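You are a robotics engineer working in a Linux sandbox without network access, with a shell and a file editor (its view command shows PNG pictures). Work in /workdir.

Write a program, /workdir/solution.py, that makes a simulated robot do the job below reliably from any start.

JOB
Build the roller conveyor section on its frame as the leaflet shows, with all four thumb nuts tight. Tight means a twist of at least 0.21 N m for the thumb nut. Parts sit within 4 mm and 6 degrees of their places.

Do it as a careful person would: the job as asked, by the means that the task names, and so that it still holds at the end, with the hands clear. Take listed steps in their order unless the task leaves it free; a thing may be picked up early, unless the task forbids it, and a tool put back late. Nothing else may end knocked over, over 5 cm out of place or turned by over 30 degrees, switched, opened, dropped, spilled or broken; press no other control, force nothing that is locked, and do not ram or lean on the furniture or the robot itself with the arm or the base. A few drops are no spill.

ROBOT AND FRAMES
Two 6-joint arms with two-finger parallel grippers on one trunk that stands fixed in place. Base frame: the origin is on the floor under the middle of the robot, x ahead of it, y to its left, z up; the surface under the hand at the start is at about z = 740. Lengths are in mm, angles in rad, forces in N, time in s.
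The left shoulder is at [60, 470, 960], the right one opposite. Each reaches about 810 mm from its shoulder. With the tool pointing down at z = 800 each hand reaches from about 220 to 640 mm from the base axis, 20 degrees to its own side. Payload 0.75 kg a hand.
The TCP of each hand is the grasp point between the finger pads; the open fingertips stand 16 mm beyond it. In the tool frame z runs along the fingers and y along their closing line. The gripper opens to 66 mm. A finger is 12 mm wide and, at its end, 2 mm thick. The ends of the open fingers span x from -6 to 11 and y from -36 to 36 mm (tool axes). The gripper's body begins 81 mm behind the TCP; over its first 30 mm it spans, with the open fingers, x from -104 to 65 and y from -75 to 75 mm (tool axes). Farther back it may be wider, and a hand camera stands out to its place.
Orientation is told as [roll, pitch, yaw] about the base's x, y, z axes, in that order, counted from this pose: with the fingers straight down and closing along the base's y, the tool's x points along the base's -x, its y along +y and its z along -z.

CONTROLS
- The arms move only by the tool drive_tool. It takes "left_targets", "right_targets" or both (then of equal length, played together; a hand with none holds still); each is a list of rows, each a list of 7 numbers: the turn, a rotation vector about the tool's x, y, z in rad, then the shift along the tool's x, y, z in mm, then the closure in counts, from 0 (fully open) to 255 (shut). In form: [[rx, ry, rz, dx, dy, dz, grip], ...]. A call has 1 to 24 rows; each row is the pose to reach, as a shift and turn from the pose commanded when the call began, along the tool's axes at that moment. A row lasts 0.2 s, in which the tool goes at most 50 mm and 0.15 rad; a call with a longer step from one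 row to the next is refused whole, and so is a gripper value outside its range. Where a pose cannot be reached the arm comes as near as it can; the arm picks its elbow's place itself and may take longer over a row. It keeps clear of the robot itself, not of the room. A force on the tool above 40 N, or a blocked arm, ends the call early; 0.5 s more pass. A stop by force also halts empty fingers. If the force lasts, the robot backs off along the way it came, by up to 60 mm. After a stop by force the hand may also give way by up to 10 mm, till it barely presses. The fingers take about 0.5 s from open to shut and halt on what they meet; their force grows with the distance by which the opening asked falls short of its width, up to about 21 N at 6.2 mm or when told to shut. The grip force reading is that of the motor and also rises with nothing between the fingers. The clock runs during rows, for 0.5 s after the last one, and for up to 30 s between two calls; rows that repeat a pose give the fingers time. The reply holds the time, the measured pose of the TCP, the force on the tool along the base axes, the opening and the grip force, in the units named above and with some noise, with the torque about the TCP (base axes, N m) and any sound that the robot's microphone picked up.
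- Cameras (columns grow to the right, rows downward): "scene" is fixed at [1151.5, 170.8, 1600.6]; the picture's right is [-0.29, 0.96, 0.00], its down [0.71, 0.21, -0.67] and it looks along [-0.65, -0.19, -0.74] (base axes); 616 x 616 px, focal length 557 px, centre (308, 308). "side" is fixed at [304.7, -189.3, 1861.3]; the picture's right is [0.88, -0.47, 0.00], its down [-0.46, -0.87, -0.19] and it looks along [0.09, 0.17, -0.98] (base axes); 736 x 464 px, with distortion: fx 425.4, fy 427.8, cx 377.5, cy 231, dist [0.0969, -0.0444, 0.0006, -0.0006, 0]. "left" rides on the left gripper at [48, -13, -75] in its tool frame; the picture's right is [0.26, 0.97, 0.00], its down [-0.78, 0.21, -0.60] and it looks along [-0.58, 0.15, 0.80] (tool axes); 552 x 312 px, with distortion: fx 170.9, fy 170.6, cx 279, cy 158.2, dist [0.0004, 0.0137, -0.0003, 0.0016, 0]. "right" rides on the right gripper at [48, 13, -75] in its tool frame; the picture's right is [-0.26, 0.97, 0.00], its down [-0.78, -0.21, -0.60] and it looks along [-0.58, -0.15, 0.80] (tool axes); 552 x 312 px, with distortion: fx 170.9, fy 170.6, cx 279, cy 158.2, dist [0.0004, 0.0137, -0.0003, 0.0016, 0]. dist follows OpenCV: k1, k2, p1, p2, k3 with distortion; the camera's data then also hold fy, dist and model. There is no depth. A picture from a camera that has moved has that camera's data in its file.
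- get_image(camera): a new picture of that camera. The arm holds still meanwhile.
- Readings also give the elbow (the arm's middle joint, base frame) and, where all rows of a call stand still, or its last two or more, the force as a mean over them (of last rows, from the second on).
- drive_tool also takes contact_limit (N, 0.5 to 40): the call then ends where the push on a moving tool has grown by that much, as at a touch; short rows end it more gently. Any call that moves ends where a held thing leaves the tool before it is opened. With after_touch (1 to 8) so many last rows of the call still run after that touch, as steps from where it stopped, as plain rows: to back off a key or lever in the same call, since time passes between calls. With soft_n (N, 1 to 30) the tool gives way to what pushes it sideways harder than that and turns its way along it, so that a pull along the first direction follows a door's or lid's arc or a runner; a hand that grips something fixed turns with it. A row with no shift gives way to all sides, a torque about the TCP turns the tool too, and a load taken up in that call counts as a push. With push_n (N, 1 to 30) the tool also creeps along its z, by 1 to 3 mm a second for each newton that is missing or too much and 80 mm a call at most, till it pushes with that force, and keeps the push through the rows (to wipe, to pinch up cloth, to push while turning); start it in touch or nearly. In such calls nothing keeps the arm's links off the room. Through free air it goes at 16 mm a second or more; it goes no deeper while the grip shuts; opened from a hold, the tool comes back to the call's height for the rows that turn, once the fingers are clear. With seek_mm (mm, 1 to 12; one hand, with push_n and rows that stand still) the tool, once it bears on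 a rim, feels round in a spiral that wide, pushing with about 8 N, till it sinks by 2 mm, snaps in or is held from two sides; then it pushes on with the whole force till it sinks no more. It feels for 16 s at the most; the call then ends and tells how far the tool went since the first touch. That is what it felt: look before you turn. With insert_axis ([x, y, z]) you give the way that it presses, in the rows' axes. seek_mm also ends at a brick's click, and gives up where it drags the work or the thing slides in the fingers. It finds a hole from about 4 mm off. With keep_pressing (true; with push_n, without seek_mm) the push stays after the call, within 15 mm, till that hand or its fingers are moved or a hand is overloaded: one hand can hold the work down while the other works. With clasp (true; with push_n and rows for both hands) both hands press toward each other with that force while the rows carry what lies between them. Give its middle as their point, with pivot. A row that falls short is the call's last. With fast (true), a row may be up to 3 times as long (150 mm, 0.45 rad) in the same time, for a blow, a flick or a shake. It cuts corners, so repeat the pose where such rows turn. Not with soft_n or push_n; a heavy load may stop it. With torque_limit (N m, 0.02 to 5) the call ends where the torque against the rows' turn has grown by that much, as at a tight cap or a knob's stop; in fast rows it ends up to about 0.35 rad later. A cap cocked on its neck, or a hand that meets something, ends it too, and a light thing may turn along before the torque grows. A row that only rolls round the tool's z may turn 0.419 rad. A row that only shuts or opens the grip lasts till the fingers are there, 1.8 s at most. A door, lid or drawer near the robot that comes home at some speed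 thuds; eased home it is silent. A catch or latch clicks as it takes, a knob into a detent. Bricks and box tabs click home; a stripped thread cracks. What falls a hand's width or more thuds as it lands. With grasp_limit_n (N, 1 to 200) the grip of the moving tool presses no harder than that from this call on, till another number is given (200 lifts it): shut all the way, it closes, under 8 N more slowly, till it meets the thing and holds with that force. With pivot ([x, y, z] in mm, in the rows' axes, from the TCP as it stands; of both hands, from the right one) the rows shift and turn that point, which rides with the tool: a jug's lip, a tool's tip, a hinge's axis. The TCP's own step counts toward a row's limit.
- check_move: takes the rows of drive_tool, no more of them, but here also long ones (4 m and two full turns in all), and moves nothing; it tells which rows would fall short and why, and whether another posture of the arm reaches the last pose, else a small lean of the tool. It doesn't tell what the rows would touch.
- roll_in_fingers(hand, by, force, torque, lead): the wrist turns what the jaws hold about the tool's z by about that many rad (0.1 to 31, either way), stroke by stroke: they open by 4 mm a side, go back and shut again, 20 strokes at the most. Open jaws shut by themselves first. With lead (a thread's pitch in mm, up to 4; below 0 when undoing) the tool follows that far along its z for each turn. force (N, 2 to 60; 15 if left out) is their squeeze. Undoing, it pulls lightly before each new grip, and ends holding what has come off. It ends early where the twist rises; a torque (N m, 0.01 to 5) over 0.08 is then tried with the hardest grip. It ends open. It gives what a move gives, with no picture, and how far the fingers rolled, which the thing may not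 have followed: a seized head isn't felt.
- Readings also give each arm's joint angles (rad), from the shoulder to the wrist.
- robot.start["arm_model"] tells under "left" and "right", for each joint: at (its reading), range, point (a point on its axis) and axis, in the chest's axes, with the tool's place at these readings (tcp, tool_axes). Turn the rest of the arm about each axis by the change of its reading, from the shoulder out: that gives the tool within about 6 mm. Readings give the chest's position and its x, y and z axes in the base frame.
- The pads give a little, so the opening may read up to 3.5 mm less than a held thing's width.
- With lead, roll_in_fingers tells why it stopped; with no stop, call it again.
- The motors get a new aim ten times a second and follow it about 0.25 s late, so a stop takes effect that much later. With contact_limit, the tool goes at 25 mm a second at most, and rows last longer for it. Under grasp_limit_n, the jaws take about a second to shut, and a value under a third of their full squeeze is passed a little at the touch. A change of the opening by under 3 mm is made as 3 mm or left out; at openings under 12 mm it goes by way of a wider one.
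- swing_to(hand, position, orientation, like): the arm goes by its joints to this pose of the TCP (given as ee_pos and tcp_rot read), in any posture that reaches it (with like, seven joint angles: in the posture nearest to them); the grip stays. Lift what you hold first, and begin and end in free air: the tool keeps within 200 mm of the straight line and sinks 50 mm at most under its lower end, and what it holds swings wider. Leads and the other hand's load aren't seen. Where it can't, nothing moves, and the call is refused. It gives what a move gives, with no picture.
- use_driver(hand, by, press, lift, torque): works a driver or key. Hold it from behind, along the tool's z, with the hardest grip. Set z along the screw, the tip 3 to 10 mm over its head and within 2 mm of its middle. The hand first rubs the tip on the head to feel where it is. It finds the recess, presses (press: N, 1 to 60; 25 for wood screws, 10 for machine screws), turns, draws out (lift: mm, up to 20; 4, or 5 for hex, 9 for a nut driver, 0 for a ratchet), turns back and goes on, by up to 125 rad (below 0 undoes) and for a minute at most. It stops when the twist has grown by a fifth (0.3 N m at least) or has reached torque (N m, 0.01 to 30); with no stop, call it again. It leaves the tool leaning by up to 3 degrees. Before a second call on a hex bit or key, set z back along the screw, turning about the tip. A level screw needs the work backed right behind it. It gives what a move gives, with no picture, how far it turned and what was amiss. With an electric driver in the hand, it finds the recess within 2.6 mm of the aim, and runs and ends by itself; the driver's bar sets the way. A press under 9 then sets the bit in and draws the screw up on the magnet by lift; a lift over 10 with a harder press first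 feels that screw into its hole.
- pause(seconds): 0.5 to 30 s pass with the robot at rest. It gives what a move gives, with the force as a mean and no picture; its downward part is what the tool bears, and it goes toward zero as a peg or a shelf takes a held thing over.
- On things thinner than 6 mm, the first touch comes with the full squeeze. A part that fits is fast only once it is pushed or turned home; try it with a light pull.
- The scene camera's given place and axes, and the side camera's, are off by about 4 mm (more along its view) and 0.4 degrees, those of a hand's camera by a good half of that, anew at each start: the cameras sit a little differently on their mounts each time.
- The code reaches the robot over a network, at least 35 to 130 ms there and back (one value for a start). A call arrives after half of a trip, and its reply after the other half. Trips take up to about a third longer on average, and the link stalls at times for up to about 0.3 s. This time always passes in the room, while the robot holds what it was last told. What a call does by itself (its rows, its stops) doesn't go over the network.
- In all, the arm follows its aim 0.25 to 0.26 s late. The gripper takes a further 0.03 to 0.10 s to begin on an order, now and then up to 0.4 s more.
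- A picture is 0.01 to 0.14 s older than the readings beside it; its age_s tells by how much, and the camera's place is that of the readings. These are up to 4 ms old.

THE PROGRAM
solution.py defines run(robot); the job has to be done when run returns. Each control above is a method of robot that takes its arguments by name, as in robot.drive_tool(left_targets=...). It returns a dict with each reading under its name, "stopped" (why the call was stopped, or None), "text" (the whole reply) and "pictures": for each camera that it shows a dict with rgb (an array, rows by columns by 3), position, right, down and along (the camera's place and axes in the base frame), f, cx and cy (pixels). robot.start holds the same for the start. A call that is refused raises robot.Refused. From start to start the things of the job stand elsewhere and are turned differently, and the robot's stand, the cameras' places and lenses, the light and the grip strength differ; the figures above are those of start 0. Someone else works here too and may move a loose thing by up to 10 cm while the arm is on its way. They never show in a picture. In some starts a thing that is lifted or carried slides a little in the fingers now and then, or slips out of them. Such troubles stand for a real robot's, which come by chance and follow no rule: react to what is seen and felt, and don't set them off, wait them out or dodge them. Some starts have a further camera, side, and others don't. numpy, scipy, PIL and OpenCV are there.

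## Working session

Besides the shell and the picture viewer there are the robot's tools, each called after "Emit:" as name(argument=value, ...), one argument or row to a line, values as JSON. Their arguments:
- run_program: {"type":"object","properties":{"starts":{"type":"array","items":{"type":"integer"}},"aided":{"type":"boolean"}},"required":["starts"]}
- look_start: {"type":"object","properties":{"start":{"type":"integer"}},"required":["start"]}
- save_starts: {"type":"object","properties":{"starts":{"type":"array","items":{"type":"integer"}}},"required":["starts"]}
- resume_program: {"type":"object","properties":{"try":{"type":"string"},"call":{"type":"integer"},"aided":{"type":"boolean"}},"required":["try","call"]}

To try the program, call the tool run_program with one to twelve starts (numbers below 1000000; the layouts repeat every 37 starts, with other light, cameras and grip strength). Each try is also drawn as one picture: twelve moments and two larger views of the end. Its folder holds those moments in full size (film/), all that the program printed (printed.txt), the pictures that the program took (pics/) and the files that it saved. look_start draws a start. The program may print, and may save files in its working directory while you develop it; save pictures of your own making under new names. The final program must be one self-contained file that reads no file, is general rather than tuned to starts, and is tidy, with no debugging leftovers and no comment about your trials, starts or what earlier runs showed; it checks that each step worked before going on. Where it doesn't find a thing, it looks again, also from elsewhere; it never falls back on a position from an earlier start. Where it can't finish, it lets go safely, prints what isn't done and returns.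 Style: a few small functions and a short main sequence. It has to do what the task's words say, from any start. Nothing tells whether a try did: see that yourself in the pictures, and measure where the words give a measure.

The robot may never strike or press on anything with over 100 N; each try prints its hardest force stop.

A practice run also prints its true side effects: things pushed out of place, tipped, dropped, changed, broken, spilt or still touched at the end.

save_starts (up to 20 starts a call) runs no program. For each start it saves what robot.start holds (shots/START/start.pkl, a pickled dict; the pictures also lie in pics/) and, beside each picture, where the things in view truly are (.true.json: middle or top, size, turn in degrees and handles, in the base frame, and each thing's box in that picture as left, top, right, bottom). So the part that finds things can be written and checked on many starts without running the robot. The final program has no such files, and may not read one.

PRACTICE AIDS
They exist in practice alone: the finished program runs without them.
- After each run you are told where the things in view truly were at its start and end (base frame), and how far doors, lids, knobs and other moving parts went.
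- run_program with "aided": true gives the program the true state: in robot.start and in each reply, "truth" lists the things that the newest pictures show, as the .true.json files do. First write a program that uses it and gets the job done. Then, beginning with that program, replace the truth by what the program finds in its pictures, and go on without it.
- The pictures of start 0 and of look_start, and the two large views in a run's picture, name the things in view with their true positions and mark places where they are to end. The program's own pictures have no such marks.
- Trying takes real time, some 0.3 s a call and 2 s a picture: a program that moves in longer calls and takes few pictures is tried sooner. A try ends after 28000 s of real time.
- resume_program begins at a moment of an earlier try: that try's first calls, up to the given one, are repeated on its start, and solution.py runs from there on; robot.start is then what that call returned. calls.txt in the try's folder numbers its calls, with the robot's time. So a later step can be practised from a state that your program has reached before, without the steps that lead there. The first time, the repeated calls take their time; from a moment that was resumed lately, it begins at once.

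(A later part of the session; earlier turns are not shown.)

```bash
cd /workdir && wc -l src/* && cat src/a_geom.py src/b_arm.py src/c_view.py
```

```text
   85 src/a_geom.py
  266 src/b_arm.py
  118 src/c_view.py
  360 src/d_things.py
   80 src/e_find.py
   51 src/f_calib.py
  240 src/g_cell.py
   62 src/h_plan.py
  183 src/i_handle.py
   78 src/j_shift.py
  210 src/k_fit.py
  157 src/l_job.py
   61 src/m_main.py
 1951 total
"""Builds the roller conveyor section that the leaflet shows."""
import collections
import itertools

import cv2
import numpy as np
from scipy.spatial.transform import Rotation

TABLE = 740.0
DOWN = np.diag([-1.0, 1.0, -1.0, 1.0])      # fingers straight down, closing along y


LOG = CHECKPOINT = lambda *values: None


class Trouble(Exception):
    """A step did not go as planned."""


# ---------------------------------------------------------------- poses

def at(x=0.0, y=0.0, z=0.0):
    pose = np.eye(4)
    pose[:3, 3] = x, y, z
    return pose


def turn(axis, angle):
    i, j = (axis + 1) % 3, (axis + 2) % 3
    pose = np.eye(4)
    pose[i, i] = pose[j, j] = np.cos(angle)
    pose[j, i] = np.sin(angle)
    pose[i, j] = -pose[j, i]
    return pose


def flat(x, y, yaw, z=TABLE):
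    return at(x, y, z) @ turn(2, yaw)


def yaw_of(pose):
    return np.arctan2(pose[1, 0], pose[0, 0])


def inverse(pose):
    result = np.eye(4)
    result[:3, :3] = pose[:3, :3].T
    result[:3, 3] = -pose[:3, :3].T @ pose[:3, 3]
    return result


def apply(pose, points):
    return np.asarray(points) @ pose[:3, :3].T + pose[:3, 3]


def from_step(step):
    """The pose of a step, given as a rotation vector and a shift."""
    pose = at(*step[3:])
    pose[:3, :3] = cv2.Rodrigues(np.array(step[:3], float))[0]
    return pose


def step_between(first, second):
    pose = inverse(first) @ second
    return np.r_[Rotation.from_matrix(pose[:3, :3]).as_rotvec(), pose[:3, 3]]


def twists_in(pose, twists):
    """Small motions given in the base frame, as steps of that pose."""
    rotation, origin = pose[:3, :3], pose[:3, 3]
    return np.c_[twists[:, :3] @ rotation, (twists[:, 3:] + np.cross(twists[:, :3], origin)) @ rotation]


def twists_of(pose):
    """The six small motions about and along the axes of a pose, in the base frame."""
    return twists_in(inverse(pose), np.eye(6))


def wrapped(angle, period=2 * np.pi):
    return (angle + period / 2) % period - period / 2


def grid(*axes):
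    return np.array(list(itertools.product(*axes)), float)


# ---------------------------------------------------------------- arms

LINKS = [(0, 0, 0), (0, 0, 0), (59.55, 0, 300), (0, 0, 300), (0, 0, 0), (0, 0, 0)]
JOINT_AXES = [2, 1, 1, 2, 1, 2]
HAND_LENGTH = 199.7
JOINT_LOW = np.array([-2.9, -1.7, 0.42, -2.9, 0.2, -3.0])
JOINT_HIGH = np.array([2.9, 1.205, 3.0, 2.9, 2.15, 3.0])
JOINT_STRIDE = np.array([0.07, 0.07, 0.07, 0.11, 0.11, 0.13])
# Spread of an arm's unknown errors: joint zeros, sag, camera mount, shoulder mount.
ERROR_SPREAD = np.repeat([0.02, 0.05, 0.01, 0.004, 2.5, 0.005, 5.0], 3)
SAGGING = [1, 2, 4]
OPEN = 66.0
TRAVEL = 915.0


class Arm:
    """One arm. Poses are true ones: its calibrated errors and joint friction are allowed for."""

    def __init__(self, robot, name):
        self.robot, self.name = robot, name
        self.side = 1 if name == 'left' else -1
        self.shoulder = at(60, 470 * self.side, 960)
        self.signs = np.array([-self.side, 1, 1, -self.side, 1, -self.side])
        self.errors = np.zeros(len(ERROR_SPREAD))
        self.way = np.zeros(6)
        self.extra_lag = np.zeros((2, 6))
        self.opening = OPEN
        self.held = self.grip = None      # the part in the hand, and its pose in the tool's axes
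        self.parked = False
        self.astray = 0.0                 # after a stop: the share of a miss that is put down to the commanded pose
        self.read(robot.start)
        self.commanded = self.chain(self.joints)[-1]
        self.mount = inverse(self.commanded) @ camera_pose(robot.start['pictures'][name])

    def chain(self, joints):
        """Ideal poses of the six joints and of the tool."""
        poses = [self.shoulder]
        for link, axis, angle in zip(LINKS, JOINT_AXES, joints * self.signs):
            poses.append(poses[-1] @ at(*link) @ turn(axis, angle))
        return poses[1:] + [poses[-1] @ at(z=HAND_LENGTH)]

    def joint_twists(self, chain):
        return np.array([sign * np.r_[pose[:3, axis], np.cross(pose[:3, 3], pose[:3, axis])]
                         for pose, axis, sign in zip(chain, JOINT_AXES, self.signs)])

    @staticmethod
    def load(joints):
        """Rough share of the arm's weight that the three pitching joints bear."""
        _, lift, elbow, roll, wrist, _ = joints
        sine, cosine = np.sin(lift + elbow), np.cos(lift + elbow)
        hand = sine * np.cos(wrist) + cosine * np.cos(roll) * np.sin(wrist)
        forearm = 0.975 * sine + 0.175 * hand
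        return np.array([0.131 * np.cos(lift) + 0.66 * np.sin(lift) + 0.4 * forearm, forearm,
                         cosine * np.sin(wrist) + sine * np.cos(roll) * np.cos(wrist)])

    def bend(self, joints):
        return self.errors[:6] + (self.errors[6:9] * self.load(joints.T).T) @ np.eye(6)[SAGGING]

    def base(self):
        return self.shoulder @ from_step(self.errors[15:]) @ inverse(self.shoulder)

    @property
    def pose(self):
        return self.base() @ self.chain(self.joints + self.bend(self.joints))[-1]

    def eye(self, tool):
        return tool @ self.mount @ from_step(self.errors[9:15])

    def camera(self, joints):
        """The camera's pose at these readings, and how it moves with each of the arm's errors."""
        chain = [self.base() @ pose for pose in self.chain(joints + self.bend(joints))]
        camera, turns = self.eye(chain[-1]), self.joint_twists(chain)
        return camera, np.vstack([turns, turns[SAGGING] * self.load(joints)[:, None],
                                  twists_of(camera), twists_of(self.shoulder)])

    def solve_all(self, poses):
        """The joint readings that put the tool at each of some poses, and which of these are in reach."""
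        local = inverse(self.base() @ self.shoulder) @ poses
        x, y, z = (local[:, :3, 3] - HAND_LENGTH * local[:, :3, 2]).T
        upper, lower, crook = np.hypot(59.55, 300), 300, np.arctan2(59.55, 300)
        cosine = np.clip((x * x + y * y + z * z - upper ** 2 - lower ** 2) / (2 * upper * lower), -1, 1)
        swing, fold = np.arctan2(y, x), np.arccos(cosine)
        lift = np.arctan2(np.hypot(x, y), z) - np.arctan2(lower * np.sin(fold), upper + lower * cosine)
        wrist = Rotation.from_euler('zy', -np.c_[swing, lift + fold]).as_matrix() @ local[:, :3, :3]
        joints = self.signs * np.c_[swing, lift - crook, fold + crook, np.arctan2(wrist[:, 1, 2], wrist[:, 0, 2]),
                                    np.arccos(np.clip(wrist[:, 2, 2], -1, 1)), np.arctan2(wrist[:, 2, 1], -wrist[:, 2, 0])]
        joints -= self.bend(joints - self.errors[:6])
        return joints, ((joints > JOINT_LOW) & (joints < JOINT_HIGH)).all(1)

    def solve(self, pose):
        """Joint readings that put the tool at a pose; None if it is out of reach."""
        joints, in_reach = self.solve_all(pose[None])
        return joints[0] if in_reach[0] else None

    def read(self, reply):
        """Takes in a reply. The tool's position is read more finely than the joints, so both count."""
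        joints = np.delete(np.array(reply[self.name + '_joint angles'], float), 2)
        chain = self.chain(joints)
        told = at(*reply[self.name + '_ee_pos'])
        told[:3, :3] = Rotation.from_euler('xyz', reply[self.name + '_tcp_rot']).as_matrix()
        weight = np.repeat([0.5, 0.01], 3)
        slope = twists_in(chain[-1], self.joint_twists(chain)) * weight
        miss = step_between(chain[-1], told @ DOWN) * weight
        self.joints = joints + np.linalg.solve(slope @ slope.T + np.eye(6), slope @ miss)
        self.width = reply[self.name + '_gripper_width']
        self.burden = -reply[self.name + '_wrist_force'][2]
        self.twist = -chain[-1][:3, 2] @ reply[self.name + '_moment']

    def lag(self, joints):
        """How far each joint comes to rest from its aim when it has last moved in self.way; if 0, midway between."""
        shoulder = self.load(joints)[0]
        rising, falling = self.extra_lag + np.array([[-3.4, -4.5 + 10 * shoulder, -3.5, -4.2, -4.8, -5.3],
                                                     [3.4, 13 + 40 * shoulder, 14, 3.8, 4.6, 5.3]]) / 1000
        return (rising + falling) / 2 + self.way * (rising - falling) / 2

    def aims(self, path, start=None):
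        """The poses to command so that the joints follow a path from where they are, or from a start."""
        aims, last, self.way = [], self.joints if start is None else start, np.zeros(6)
        for joints in path:
            moves = abs(joints - last) > 5e-4
            self.way = np.where(moves, np.sign(joints - last), self.way)
            last = np.where(moves, joints, last)
            aims.append(self.chain(joints - self.lag(joints))[-1])
        return aims

    def rows(self, aims):
        closure = float(np.clip(255 * (1 - self.opening / OPEN), 0, 255))
        return {self.name + '_targets': [[*map(float, step_between(self.commanded, aim)), closure] for aim in aims]}

    def arrive(self, reply, aim):
        self.read(reply)
        self.commanded = aim
        if reply['stopped']:
            self.lose_aim()

    def drive(self, aims, **options):
        """One call of the drive. Tells why it was stopped, if it was."""
        reply = self.robot.drive_tool(**self.rows(aims), **options)
        self.arrive(reply, aims[-1])
        return reply['stopped']

    def play(self, aims):
        """Commands the poses, in rows short enough to be taken."""
        steps = []
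        for first, second in zip([self.commanded] + aims, aims):
            step = step_between(first, second)
            count = int(max(np.linalg.norm(step[:3]) / 0.14, np.linalg.norm(step[3:]) / 48)) + 1
            steps += [first @ from_step(step * (k + 1) / count) for k in range(count)]
        for first in range(0, len(steps), 24):
            stopped = self.drive(steps[first:first + 24])
            if stopped:
                raise Trouble(f'the {self.name} arm was stopped: {stopped}')

    def lose_aim(self):
        self.commanded, self.astray = self.chain(self.joints)[-1], 0.7

    def eased(self, path):
        """A joint path with points put in wherever a joint would have to hurry."""
        points = []
        for first, second in zip([self.joints] + path, path):
            count = int(max(abs(second - first) / JOINT_STRIDE)) + 1
            points += [first + (second - first) * (k + 1) / count for k in range(count)]
        return points

    def follow(self, path, learn=True):
        """Moves along a joint path; in free air the miss at its end tells the friction."""
        aims = self.aims(self.eased(path))
        self.play(aims + aims[-1:])
        if learn and self.astray:
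            self.commanded = self.commanded @ from_step(self.astray * step_between(self.chain(path[-1])[-1], self.chain(self.joints)[-1]))
            self.astray *= 0.6
        elif learn:
            miss = np.clip(self.joints - path[-1], -0.01, 0.01)
            self.extra_lag[(self.way < 0).astype(int), range(6)] += 0.25 * miss * abs(self.way)
            self.extra_lag = np.clip(self.extra_lag, -0.02, 0.02)

    def reach(self, pose):
        joints = self.solve(pose)
        if joints is None:
            raise Trouble(f'the {self.name} arm cannot reach {pose[:3, 3].round()}')
        return joints

    def line(self, pose, stride=20.0):
        """The joint path that takes the wrist straight to where it belongs for a pose."""
        wrist, end = self.pose @ at(z=-HAND_LENGTH), self.reach(pose)
        step = step_between(wrist, pose @ at(z=-HAND_LENGTH))
        count = int(max(np.linalg.norm(step[3:]), 250 * np.linalg.norm(step[:3])) / stride) + 1
        path = [self.solve(wrist @ from_step(step * k / count) @ at(z=HAND_LENGTH)) for k in range(1, count)]
        return [joints for joints in path if joints is not None] + [end]

    def move(self, pose, stride=20.0, learn=True):
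        self.follow(self.line(pose, stride), learn)

    def settle(self, pose, within=0.6):
        """Corrects till the tool is at the pose, asking less each time; a turn counts by what it does 100 mm away, height by a third."""
        for tolerance in within * np.array([1, 1, 1, 1.1, 1.3, 1.5, 1.8, 2.2, 2.7]):
            tilt, miss = step_between(self.pose, pose)[:3], (pose - self.pose)[:3, 3] * [1, 1, 1 / 3]
            if max(100 * np.linalg.norm(tilt), np.linalg.norm(miss)) < tolerance:
                break
            self.follow([self.reach(pose)])
        else:
            LOG('unsettled', self.name, step_between(self.pose, pose), self.joints, self.astray)

    def set_fingers(self, opening):
        self.opening = opening
        self.play(self.aims([self.joints]) * 3)

    def relax(self):
        """Takes the pressure off whatever the hand bears on."""
        self.follow([self.joints], learn=False)

    def seek(self):
        """Presses down and feels round for a way in."""
        self.drive([self.commanded] * 2, push_n=8, seek_mm=4, insert_axis=(-self.pose[2, :3]).tolist())
        self.lose_aim()

    @property
    def wrist(self):
        """How far the hand is rolled about its z."""
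        return self.signs[5] * self.joints[5]

    def roll(self, angle, **options):
        """Rolls the hand about its z. Tells why it was stopped, if it was."""
        count = int(abs(angle) / 0.4) + 1
        return self.drive([self.commanded @ turn(2, angle * (k + 1) / count) for k in range(count)], **options)

    def raised(self, pose, height):
        """The pose at another height, drawn towards the shoulder as far as is needed to reach it with ease."""
        pose = at(z=height - pose[2, 3]) @ pose
        inward = np.r_[(self.shoulder - pose)[:2, 3], 0]
        for share in np.arange(0, 0.5, 0.005):
            joints = self.solve(at(*share * inward) @ pose)
            if joints is not None and joints[2] > 0.7:
                return at(*share * inward) @ pose
        return pose

    def rise(self):
        if self.pose[2, 3] < TRAVEL - 15:
            self.move(self.raised(self.pose, TRAVEL))
        if self.astray:
            self.swing(np.clip(self.joints, JOINT_LOW, JOINT_HIGH))

    def travel(self, pose):
        """Goes to a pose by way of the height at which nothing stands."""
        self.rise()
        over = self.raised(pose, max(TRAVEL, pose[2, 3]))
        self.follow(self.line(over) if self.held else [self.reach(over)])
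        if pose[2, 3] < TRAVEL:
            self.move(pose)
        self.parked = False

    def swing(self, joints):
        """Lets the robot find its own way to a posture, which also fixes the commanded pose anew."""
        aim = self.chain(joints)[-1]
        orientation = Rotation.from_matrix((aim @ DOWN)[:3, :3]).as_euler('xyz')
        self.read(self.robot.swing_to(hand=self.name, position=aim[:3, 3].tolist(), orientation=orientation.tolist(),
                                      like=np.insert(joints, 2, 0).tolist()))
        self.commanded, self.astray = aim, 0.0

    def park(self):
        """Swings the hand out of the way."""
        self.rise()
        self.swing(self.reach(at(300, 480 * self.side, 1030) @ DOWN))
        self.parked = True


# ---------------------------------------------------------------- pictures and edge fitting

Fit = collections.namedtuple('Fit', 'pose information share count')


def camera_pose(picture):
    left, _, right = np.linalg.svd(np.array([picture['right'], picture['down'], picture['along']]).T)
    pose = at(*picture['position'])
    pose[:3, :3] = left @ right
    return pose


def sample(image, pixels):
    pixels = pixels.astype(np.float32)
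    return cv2.remap(image, pixels[..., 0], pixels[..., 1], cv2.INTER_LINEAR, borderMode=cv2.BORDER_REPLICATE)


class View:
    """A picture with its camera; `usable` leaves out the border and the hand's own fingers."""

    def __init__(self, picture, pose):
        self.pose = pose
        self.rgb = picture['rgb'].astype(np.float32)
        self.light = 255 * (self.rgb / 255) ** 1.8
        self.focal = np.array([picture['f'], picture.get('fy', picture['f'])])
        self.centre = np.array([picture['cx'], picture['cy']]) - 0.5
        self.lens = picture.get('dist', np.zeros(5))
        self.usable = np.pad(np.ones(np.subtract(self.rgb.shape[:2], 8), np.float32), 4)

    def pixels(self, points):
        """Where points, given in the camera's axes, show in the picture."""
        k1, k2, p1, p2, k3 = self.lens
        depth = np.maximum(points[..., 2], 1e-3)
        x, y = points[..., 0] / depth, points[..., 1] / depth
        r2 = np.minimum(x * x + y * y, 5)
        gain = 1 + r2 * (k1 + r2 * (k2 + r2 * k3))
        return np.stack([x * gain + 2 * p1 * x * y + p2 * (r2 + 2 * x * x),
                         y * gain + p1 * (r2 + 2 * y * y) + 2 * p2 * x * y], -1) * self.focal + self.centre

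    def project(self, points):
        return self.pixels(apply(inverse(self.pose), points))

    def sees(self, pixels):
        return sample(self.usable, pixels.reshape(1, -1, 2) if pixels.ndim < 3 else pixels).reshape(pixels.shape[:-1]) > 0.99

    def outline(self, pose, edges):
        """Pixels and normals of the edge points of a thing at a pose in the camera's axes, and which are in view."""
        points = apply(pose, edges[:, :3])
        pixels = self.pixels(points)
        along = self.pixels(points + 0.5 * edges[:, 3:] @ pose[:3, :3].T) - pixels
        length = np.linalg.norm(along, axis=1) + 1e-9
        seen = self.sees(pixels) & (length * points[:, 2] > 0.12 * self.focal[0])
        return pixels, along[:, ::-1] * [-1, 1] / length[:, None], seen

    def nearest_edges(self, pixels, normals, reach):
        """Offset along each normal to the likeliest edge, and that edge's contrast."""
        offsets = np.arange(-reach - 1, reach + 1.01, 0.5)
        line = pixels[:, None] + offsets[None, :, None] * normals[:, None]
        along = (normals[:, ::-1] * [1, -1])[:, None]
        profile = sum(sample(self.light, line + k * along) for k in (-0.8, 0, 0.8)) / 3
        slope = np.linalg.norm(profile[:, 2:] - profile[:, :-2], axis=2)
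        inner, offsets = slope[:, 1:-1], offsets[2:-2]
        peaks = (inner >= slope[:, :-2]) & (inner > slope[:, 2:]) & (inner > 0.35 * slope.max(1, keepdims=True))
        score = np.minimum(inner, 40) * peaks * np.exp(-0.5 * (offsets / (0.6 * reach)) ** 2)
        best = score.argmax(1)
        before, peak, after = (slope[range(len(best)), best + k] for k in range(3))
        shift = 0.25 * (before - after) / np.minimum(before - 2 * peak + after, -1e-6)
        return offsets[best] + shift, peak * (score.max(1) > 0)

    def coloured(self, colour):
        return colour(*np.moveaxis(self.rgb, 2, 0)).astype(np.float32)

    def best_match(self, poses, edges, blur, marks=()):
        """Of many poses in the camera's axes, the one at which a thing's edges and coloured marks suit the picture."""
        image = cv2.GaussianBlur(self.light, (0, 0), 0.7 * blur)
        gx, gy = cv2.Sobel(image, -1, 1, 0) / 8, cv2.Sobel(image, -1, 0, 1) / 8
        field = np.dstack([(gx * gx - gy * gy).sum(2), (2 * gx * gy).sum(2)])
        field *= (self.usable / ((gx * gx + gy * gy).sum(2) + 150))[..., None]
        field, scores = cv2.GaussianBlur(field, (0, 0), blur), []
        edges = edges[::len(edges) // 150 + 1]
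        marks = [(spots, cv2.GaussianBlur(self.coloured(colour), (0, 0), 1) * self.usable) for spots, colour in marks if len(spots)]
        for batch in np.array_split(poses, len(poses) // 2000 + 1):
            turns = batch[:, :3, :3].transpose(0, 2, 1)
            points = edges[:, :3] @ turns + batch[:, None, :3, 3]
            pixels = self.pixels(points)
            dx, dy = np.moveaxis(self.pixels(points + edges[:, 3:] @ turns) - pixels, -1, 0)
            doubled = np.stack([dy * dy - dx * dx, -2 * dx * dy], -1) / (dx * dx + dy * dy + 1e-9)[..., None]
            scores.append((sample(field, pixels) * doubled).sum(2).mean(1) + 0.5 * sum(
                sample(chart, self.pixels(spots @ turns + batch[:, None, :3, 3])).mean(1) for spots, chart in marks))
        return poses[np.concatenate(scores).argmax()]

    def fit(self, pose, edges_at, spread, reaches=(5, 4, 3, 2.5, 2, 2)):
        """Fits a thing's pose in the camera's axes to the edges in the picture.

        edges_at(pose) gives the thing's unhidden edge points, spread how far each of its six motions may
        go (or an information matrix). Returns the pose, its information matrix, and the share and number of edge points that match.
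        """
        start, prior = pose, spread if np.ndim(spread) == 2 else np.diag(np.array(spread, float) ** -2)
        nudges = [from_step(step) for step in np.diag(np.repeat([1e-4, 1e-2], 3))]
        for reach in reaches:
            edges = edges_at(pose)
            pixels, normals, seen = self.outline(pose, edges) if len(edges) else ([], [], [])
            if sum(seen) < 10:
                return start, prior, 0.0, 0
            points, pixels, normals = edges[seen, :3], pixels[seen], normals[seen]
            offsets, contrast = self.nearest_edges(pixels, normals, reach)
            slopes = np.array([((self.pixels(apply(pose @ nudge, points)) - pixels) * normals).sum(1)
                               for nudge in nudges]).T / np.repeat([1e-4, 1e-2], 3)
            trust, step, gone = 4 * np.clip(contrast / 25, 0, 1) * (contrast > 7), np.zeros(6), step_between(start, pose)
            for _ in range(6):
                weights = trust / (1 + ((offsets - slopes @ step) * 5 / reach) ** 2) ** 2
                information = slopes.T @ (weights[:, None] * slopes) + prior
                step = np.linalg.solve(information, slopes.T @ (weights * offsets) - prior @ gone)
            pose = pose @ from_step(step)
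        matches = (abs(offsets - slopes @ step) < 0.8) & (contrast > 7)
        return Fit(pose, information, matches.mean(), int(matches.sum()))
```

```bash
cd /workdir && cat src/g_cell.py src/i_handle.py
```

```text
# Places from which a hand looks at the frame: ahead, to its own side and up from the frame's middle, and its yaw.
VANTAGES = [(-130, 70, 220, 0), (-60, 180, 220, -1.2), (-20, 90, 190, 0)]


class Cell:
    """The arms, the frame, the parts and the bare places of the table, as the hand cameras have shown them."""
    CHART = grid(np.arange(205, 1000, 10), np.arange(-700, 701, 10), [TABLE])

    def __init__(self, robot):
        self.robot = robot
        self.arms = [Arm(robot, 'left'), Arm(robot, 'right')]
        self.frame = Frame(flat(520, 20, 0))
        self.leaflet = Leaflet(flat(900, 0, 0))
        self.calibration = None
        self.home = None                                                 # where the frame stood at first
        self.cradles, self.stands = [], []
        self.parts = []
        self.fixtures = [Fixture(at(0, 0, 810), (376, 1220, 52))]      # the robot's own plate
        self.bare = np.zeros(len(self.CHART), bool)
        self.ease = 4.0                                                  # how far the near rail is raised to slide lightly

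    @property
    def things(self):
        return [self.frame, self.leaflet] + self.parts + self.fixtures

    def loose(self, kind=Part):
        return [part for part in self.parts if isinstance(part, kind) and part.seat is None]

    def seated(self):
        return [part for part in self.parts if part.seat is not None]

    def make_way(self, arm):
        for other in self.arms:
            if other is not arm and not other.parked and not other.held:
                other.park()

    def picture(self, arm):
        self.carry_along()
        view = View(self.robot.get_image(camera=arm.name)['pictures'][arm.name], arm.eye(arm.pose))
        view.hands = [Hand(other.pose) for other in self.arms if other is not arm and other.held]
        mask_fingers(view, arm.pose, arm.width)
        return view

    def frame_edges(self, view, with_parts):
        """The function that gives the frame's edges left in sight and, if asked, those of the parts on it."""
        def edges_at(seen):
            riders = [(type(part)(view.pose @ seen @ part.seat), part.seat) for part in self.seated()]
            others = [rider for rider, _ in riders] + self.loose() + view.hands
            edges = [self.frame.edges_in(view, others)(seen)]
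            for rider, seat in riders * with_parts:
                own = rider.edges_in(view, others + [Frame(view.pose @ seen)])(seen @ seat)
                edges.append(np.c_[apply(seat, own[:, :3]), own[:, 3:] @ seat[:3, :3].T])
            return np.vstack(edges)
        return edges_at

    def frame_marks(self, view):
        """Points of the frame and of the parts on it that should show in some colour."""
        marks = []
        for thing, seat in [(self.frame, np.eye(4))] + [(part, part.seat) for part in self.seated()]:
            for points, colour in thing.marks(apply(inverse(thing.pose), view.pose[:3, 3])):
                others = [part for part in self.seated() if part is not thing]
                marks.append((apply(seat, points[in_sight(view, apply(thing.pose, points), others)]), colour))
        return marks

    def fit_frame(self, view, search):
        """Fits the frame where it is expected and, if that suits the picture better, up to `search` mm from there."""
        coarse = search > 20
        seen, edges_at = inverse(view.pose) @ self.frame.pose, self.frame_edges(view, coarse)
        spread, stride = np.repeat([0.01 + min(search, 40) / 1000, 3 + min(search, 40) / 3], 3), 6 if coarse else 2
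        reaches = (7, 7, 5, 4, 3, 2.5, 2, 2) if coarse else (4, 3, 2.5, 2, 2)
        fit = view.fit(seen, edges_at, spread, reaches)
        if search and len(edges_at(seen)):
            poses = poses_around(seen, steps(search, stride), steps(search, stride), steps(search / 300, stride / 200))
            other = view.fit(view.best_match(poses, edges_at(seen), stride / 4, self.frame_marks(view)), edges_at, spread, reaches)
            if other.count > 1.04 * fit.count + 4:
                return other
        return fit

    def look(self, arm, search=0):
        """Takes a picture. Where the frame shows, it improves the calibration and the frame's place."""
        view = self.picture(arm)
        seen, information, share, count = self.fit_frame(view, search)
        view.shows_frame = share > 0.6 and count > (80 if search > 20 else 50 if search else 30)
        if view.shows_frame:
            if not self.calibration:
                pose = view.pose @ seen
                self.frame.pose = flat(*pose[:2, 3], yaw_of(pose))
                self.calibration = Calibration(self.arms, self.frame)
            self.calibration.add(arm, seen, information)
            view.pose = arm.eye(arm.pose)
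            self.carry_along()
        return view

    def set_frame(self, pose):
        self.frame.pose = pose
        for part in self.seated():
            part.pose = pose @ part.seat

    def carry_along(self):
        """Brings the poses of the parts on the frame and in the hands up to date."""
        self.set_frame(self.frame.pose)
        for arm in self.arms:
            if arm.held:
                arm.held.pose = arm.pose @ arm.grip

    def other(self, arm):
        return self.arms[arm is self.arms[0]]

    @property
    def busier_arm(self):
        return min(self.arms, key=lambda arm: arm.parked)

    def look_from(self, arm, position, target, yaw, search=0):
        """Looks at a point from as near to a position as the arm can get."""
        self.make_way(arm)
        position, inward = np.array(position, float), np.r_[330, 400 * arm.side, position[2]] - position
        for share in np.arange(0, 1, 0.03):
            pose = at(*position + share * inward) @ turn(2, yaw) @ DOWN
            ahead, wanted = pose[:3, :3] @ [-0.26, 0.12 * arm.side, 0.96], target - arm.eye(pose)[:3, 3]
            pose[:3, :3] = cv2.Rodrigues(np.cross(ahead, wanted / np.linalg.norm(wanted)))[0] @ pose[:3, :3]
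            if arm.solve(pose) is not None:
                break
        arm.travel(arm.raised(pose, pose[2, 3]))
        return self.look(arm, search)

    def find_frame(self):
        """Looks for the frame from high up, from one place after another."""
        if self.calibration:
            self.calibration.loosen(60)
        for (y, yaw), arm in itertools.product(((120, 0), (250, -0.7), (0, 0.5)), self.arms):
            x = self.frame.place[0]
            if self.look_from(arm, (x - 170, y * arm.side, 1060), self.frame.place, yaw * arm.side, 150).shows_frame:
                return
        raise Trouble('the frame was not found')

    def sight_frame(self, arm, doubt):
        """Measures the frame's place anew when it may have moved by some mm. Returns the picture."""
        self.calibration.loosen(doubt)
        for x, y, z, yaw in VANTAGES:
            middle = self.frame.place
            view = self.look_from(arm, middle + [x, y * arm.side, z], middle + [0, 0, 30], yaw * arm.side, 4 + doubt)
            if view.shows_frame:
                return view
        raise Trouble('the frame is not where it was')

    def calibrate(self, arm):
        """Looks at the frame from all round, at first from far off."""
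        k, shown = arm.side, 0
        for x, y, z, yaw in ((-170, 100, 300, 0), (-60, 230, 220, -1.4), (-150, 60, 170, 0.7), (-20, 120, 260, -2.2),
                             (-100, 150, 140, -0.7), (-200, 380, 190, -0.6)):
            middle = self.frame.place
            shown += self.look_from(arm, middle + [x, y * k, z], middle + [0, 20 * k, 30], yaw * k, 48 if shown < 2 else 8).shows_frame
        if shown < 4:
            raise Trouble(f'the {arm.name} camera did not show the frame often enough')

    def survey(self, arm, kinds, shift=(0, 0)):
        """Looks over the arm's half of the table for loose parts and bare places."""
        k, found = arm.side, []
        for x, y, ahead, yaw in ((-170, 60, 30, 0), (-50, 100, 150, 0), (-30, 330, 0, -1.4), (0, 330, 120, 0), (-130, 350, 40, 0)):
            below = self.home[:3, 3] + [x + shift[0], y * k + shift[1], 0]
            view = self.look_from(arm, below + [0, 0, 320], below + [ahead, 0, 0], yaw * k)
            pixels = view.project(self.CHART)
            self.bare |= view.sees(pixels) & (sample(view.coloured(is_table), pixels[None])[0] > 0.9)
            found += [part for kind in kinds for part in parts_in(view, kind, self.frame)]
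        return found

    def take_stock(self):
        """Finds the loose parts anew, and looks from other places while any is missing."""
        self.parts = self.seated()
        self.bare[:] = False
        for shift in ((0, 0), (70, 60), (-60, -60)):
            found = [part for arm in self.arms for part in self.survey(arm, self.missing(), shift)]
            for part in sorted(found, key=lambda part: -part.quality):
                room = all(other.distance(part.spine()).min() > 5 for other in self.parts)
                if room and type(part) in self.missing():
                    self.parts.append(part)
            if not self.missing():
                return
        raise Trouble('not found: ' + ', '.join(kind.name for kind in self.missing()))

    def find_leaflet(self):
        """It stands beyond the frame where no table top has shown, with bare table before and beside it."""
        poses = poses_around(self.home @ at(190), steps(100, 10), steps(250, 10), steps(0.4, 0.04))
        chart = self.bare.reshape(-1, 141).astype(np.float32)

        def bare_share(points):
            cells = (points @ poses[:, :3, :3].transpose(0, 2, 1) + poses[:, None, :3, 3] - self.CHART[0]) / 10
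            return sample(chart, cells[..., 1::-1]).mean(1)

        under = grid([8, 25, 45], steps(200, 20), [0])
        around = np.vstack([grid([-10], steps(220, 20), [0]), grid([0, 15, 30, 45], [-222, 222], [0])])
        self.leaflet.pose = poses[(bare_share(around) - 3 * bare_share(under)).argmax()]
        LOG('leaflet', (self.leaflet.pose @ at(96.5))[:2, 3], np.degrees(yaw_of(self.leaflet.pose)), self.table_edge)

    def missing(self):
        return [kind for kind in KINDS if sum(isinstance(part, kind) for part in self.parts) < kind.count]

    @property
    def table_edge(self):
        """Where the table begins in front of the robot."""
        xs, counts = np.unique(self.CHART[self.bare & (abs(self.CHART[:, 1]) < 450), 0], return_counts=True)
        return xs[counts > 20].min() - 5

    def shows_in_seat(self, view, part):
        seat = self.frame.pose @ part.seat
        quality = refit(view, part, self.things, 0, (0.02, 0.02, 0.03, 2, 2, 2))
        miss, part.pose = step_between(seat, part.pose), seat
        LOG('seated', part.name, '%.2f' % quality, miss, self.frame.place[:2])
        return view.shows_frame and quality > 0.35 and np.linalg.norm(miss[3:]) < 4

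    def check_seats(self, parts):
        """Looks from one place after another till these parts have shown in their seats. Tells whether all did."""
        self.calibration.loosen(3)
        for arm, (x, y, z, yaw) in itertools.product((self.busier_arm, self.other(self.busier_arm)), VANTAGES):
            if parts:
                middle = self.frame.place
                view = self.look_from(arm, middle + [x, y * arm.side, z], middle + [0, 0, 30], yaw * arm.side, 7)
                parts = [part for part in parts if not self.shows_in_seat(view, part)]
        for part in parts:
            part.seat = None
        return not parts

    def explore(self):
        """Finds where everything is. The first time it also calibrates the arms and notes where things belong."""
        self.find_frame()
        if self.home is None:
            for arm in self.arms:
                self.calibrate(arm)
            self.home = self.frame.pose.copy()
        self.check_seats(self.seated())
        self.take_stock()
        self.find_leaflet()
        if not self.stands:
            self.cradles = [part.pose for part in self.loose(Roller)]
            self.stands = [Fixture(flat(*part.place[:2], yaw_of(part.pose), TABLE + part.stand[2] / 2), part.stand)
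                           for part in self.parts if part.stand]
            self.fixtures += self.stands
        CHECKPOINT(self)


# ---------------------------------------------------------------- picking and placing

HELD_SPREAD = (0.01, 0.1, 0.012, 4, 0.8, 3)
VIEWS_DIFFER = np.diag(np.repeat([0.003, 0.5], 3) ** 2)


def descend(arm, pose):
    """Goes down through what should be free air."""
    arm.move(pose, stride=8, learn=False)
    if arm.pose[2, 3] > pose[2, 3] + 12:
        raise Trouble(f'the {arm.name} hand met something on its way down')


def holds(arm, width):
    return width - 5 < arm.width < width + 3


def sight(cell, arm, part, tool):
    """Measures a part's place from just above the tool pose that will take it, or else from a little aside."""
    vantage, before = tool @ at(np.clip(part.size[0] / 2 - 25, 0, 85), 0, -60), part.pose
    cell.make_way(arm)
    arm.rise()
    arm.opening = OPEN
    for aside, rise, needed in ((0, 85, 0.4), (25, 110, 0.25)):
        arm.travel(arm.raised(vantage @ at(aside), part.place[2] + part.pinch + rise))
        quality = refit(cell.look(arm), part, cell.things, 4.5, (1e-3, 1e-3, 0.015, 2, 2, 0.5))
        LOG('sight', part.name, '%.2f' % quality, step_between(before, part.pose))
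        if quality > needed:
            return
        part.pose = before
    raise Trouble(f'the {part.name} is not where it was')


def still_there(cell, arm, part):
    before = part.pose
    quality = refit(cell.picture(arm), part, cell.things, 0, (1e-3, 1e-3, 0.015, 2, 2, 0.5))
    LOG('still', part.name, '%.2f' % quality, step_between(before, part.pose))
    part.pose = before
    return quality > 0.12


def take(cell, arm, part, grip):
    """Closes the fingers on a part."""
    spin = best_spin(cell, arm, part, part.pose, grip)[1]
    sight(cell, arm, part, part.pose @ spin @ inverse(grip))
    tool = part.pose @ spin @ inverse(grip)
    arm.opening = best_opening(cell, arm, part, tool)
    arm.move(arm.raised(tool @ at(z=-50), tool[2, 3] + 50))
    arm.move(tool @ at(z=-30), stride=8)
    arm.settle(tool @ at(z=-30), 1.0)
    if not still_there(cell, arm, part):
        raise Trouble(f'the {part.name} has been moved')
    descend(arm, tool)
    arm.settle(tool, 1.0)
    arm.set_fingers(0)
    if not holds(arm, part.size[1]):
        raise Trouble(f'the fingers missed the {part.name}')
    arm.held, arm.grip = part, inverse(arm.pose) @ part.pose @ spin
    arm.grip[:3, :3], arm.grip[1, 3] = grip[:3, :3], 0


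def draw_out(cell, arm, part):
    """Draws a part that lies under the rim of a rail out from there."""
    x, y, _ = apply(inverse(cell.frame.pose), part.rim()).T
    under = x[(abs(y) < RAIL_END + 2) & (abs(x) > RAIL_INSIDE + 5) & (abs(x) < RAIL_OUTSIDE + 2)]
    if len(under):
        way = np.sign(under[0]) * (RAIL_OUTSIDE + 6 - abs(under).min()) * cell.frame.pose[:2, 0]
        LOG('draw out', way)
        arm.move(at(*way, 3) @ arm.pose, stride=5, learn=False)
        part.pose = at(*way) @ part.pose


def pick(cell, arm, part, grip):
    """Takes a part and lifts it clear."""
    take(cell, arm, part, grip)
    if part.seat is None:
        draw_out(cell, arm, part)
    part.origin, part.seat, part.bound_for = (part.pose, part.seat, arm.pose), None, None
    arm.move(at(z=part.entry + 12) @ arm.pose, stride=8, learn=False)


def carry(cell, arm, pose):
    """Takes the held part to a pose. Where it could swing into the leaflet, it goes round nearer the robot."""
    limit = cell.leaflet.front(TRAVEL - 45) - max(arm.held.size[0] / 2 + abs(arm.grip[0, 3]), 60) - 20
    arm.rise()
    for end in (arm.pose, arm.raised(pose, TRAVEL)):
        if end[0, 3] > limit:
            LOG('round', end[:2, 3], limit)
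            arm.move(at(limit - end[0, 3]) @ end)
    arm.travel(pose)


def fit_slipped(view, arm):
    """Fits a held part that may have slid or tipped between the pads."""
    part = arm.held
    seen, edges_at, pads = inverse(view.pose) @ part.pose, part.edges_in(view, view.hands), inverse(arm.grip) @ PAD
    fit = view.fit(seen, edges_at, HELD_SPREAD, (3, 2.5, 2, 1.5, 1.5))
    if not len(edges_at(seen)):
        return fit
    slips = [pads @ at(x, 0, z) @ turn(1, tip) @ inverse(pads) for x, z, tip in grid(steps(15, 1.5), steps(12, 1.5), steps(0.3, 0.03))]
    slid = view.best_match(seen @ np.array(slips), edges_at(seen), 0.8, part.marks(inverse(seen)[:3, 3]))
    other = view.fit(slid, edges_at, HELD_SPREAD, (2.5, 2, 1.5, 1.5))
    LOG('slip?', fit[2:], other[2:], step_between(seen, fit.pose), step_between(fit.pose, other.pose))
    return other if other.count > 1.15 * fit.count + 2 else fit


def see_held(cell, arm):
    """Measures how the part sits in the hand. All but a nut also need the other hand's view from the side."""
    part, other, views = arm.held, cell.other(arm), []
    cell.carry_along()
    if not isinstance(part, Nut):
        cell.calibration.loosen(1)
        views.append(cell.look_from(other, part.place + [-40, 190 * other.side, 120], part.place - [0, 0, 15], -0.8 * other.side, 6))
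    views.append(cell.look(arm))
    if not holds(arm, part.size[1]):
        raise Trouble(f'the {part.name} has slipped from the fingers')
    fit = fit_slipped(views[0], arm)
    pose, spread = views[0].pose @ fit.pose, np.linalg.inv(2 * np.linalg.inv(fit.information) + VIEWS_DIFFER)
    if isinstance(part, Nut) and np.linalg.norm(step_between(part.pose, pose)[:3]) < 0.12:
        pose[:3, :3], spread = part.pose[:3, :3], (1e-3, 1e-3, 1e-3, 3, 1, 1.5)
    own = views[-1].fit(inverse(views[-1].pose) @ pose, part.edges_in(views[-1], []), spread, (3, 2.5, 2, 1.5))
    LOG('held', views[-1].shows_frame, own[2:], step_between(part.pose, views[-1].pose @ own.pose), np.sqrt(np.diag(np.linalg.inv(own.information))))
    arm.grip = inverse(arm.pose) @ views[-1].pose @ own.pose


def let_go(arm, opening):
    """Takes the pressure off, opens the fingers and draws them straight back."""
    arm.held = None
    arm.relax()
    arm.set_fingers(opening)
    back = arm.pose @ at(z=-40)
    arm.move(arm.raised(back, back[2, 3]), stride=10, learn=False)


def leave_on_table(cell, arm):
    part, pose = arm.held, arm.pose @ arm.grip
    if not holds(arm, part.size[1]):
        raise Trouble(f'the {part.name} has slipped from the fingers')
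    part.pose = flat(*pose[:2, 3], yaw_of(pose), TABLE + part.rest)
    let_go(arm, best_opening(cell, arm, part, arm.pose))


def put_down(cell, arm, goal):
    """Lays the held part on the table or on its stand."""
    part = arm.held
    spin = best_spin(cell, arm, part, goal, arm.grip)[1]
    if spin is None:
        raise Trouble(f'the {part.name} cannot be put down there')
    carry(cell, arm, at(z=35) @ goal @ spin @ inverse(arm.grip))
    if part.stand:
        see_held(cell, arm)
    tool = goal @ spin @ inverse(arm.grip)
    arm.settle(at(z=25) @ tool, 1.2)
    arm.move(at(z=-4) @ tool, stride=6, learn=False)
    leave_on_table(cell, arm)


def drag(cell, part, shift):
    """Drags a part over the table. As it is not lifted, it may be held far from its middle."""
    grips = [grip_of(part, lean, (along, 0)) for along in steps(120, 20) for lean in LEANS if lean <= part.steepest]
    cost, arm, grip = min(((best_spin(cell, arm, part, part.pose, grip)[0] + abs(grip[0, 3]) / 40, arm, grip)
                           for arm in cell.arms for grip in grips), key=lambda way: way[0])
    LOG('drag', part.place, shift[:2, 3], arm.name, cost, np.degrees(np.arcsin(grip[2, 0])), grip[:3, 3])
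    if cost == np.inf:
        raise Trouble(f'no hand can get at the {part.name}')
    take(cell, arm, part, grip)
    part.origin = part.pose, None, arm.pose
    arm.move(shift @ at(z=2) @ arm.pose, stride=6, learn=False)
    leave_on_table(cell, arm)


def move_part(cell, part, goals, dearest=np.inf):
    """Carries a loose part to the first of some poses that one arm can take it to at a bearable cost. Tells whether it did."""
    for goal in goals:
        cost, arm, grip = plan_carry(cell, part, part.pose, goal)
        if cost < dearest:
            LOG('move', part.name, part.place, goal[:3, 3], arm.name, cost)
            pick(cell, arm, part, grip)
            put_down(cell, arm, goal)
            return True
    return False
```

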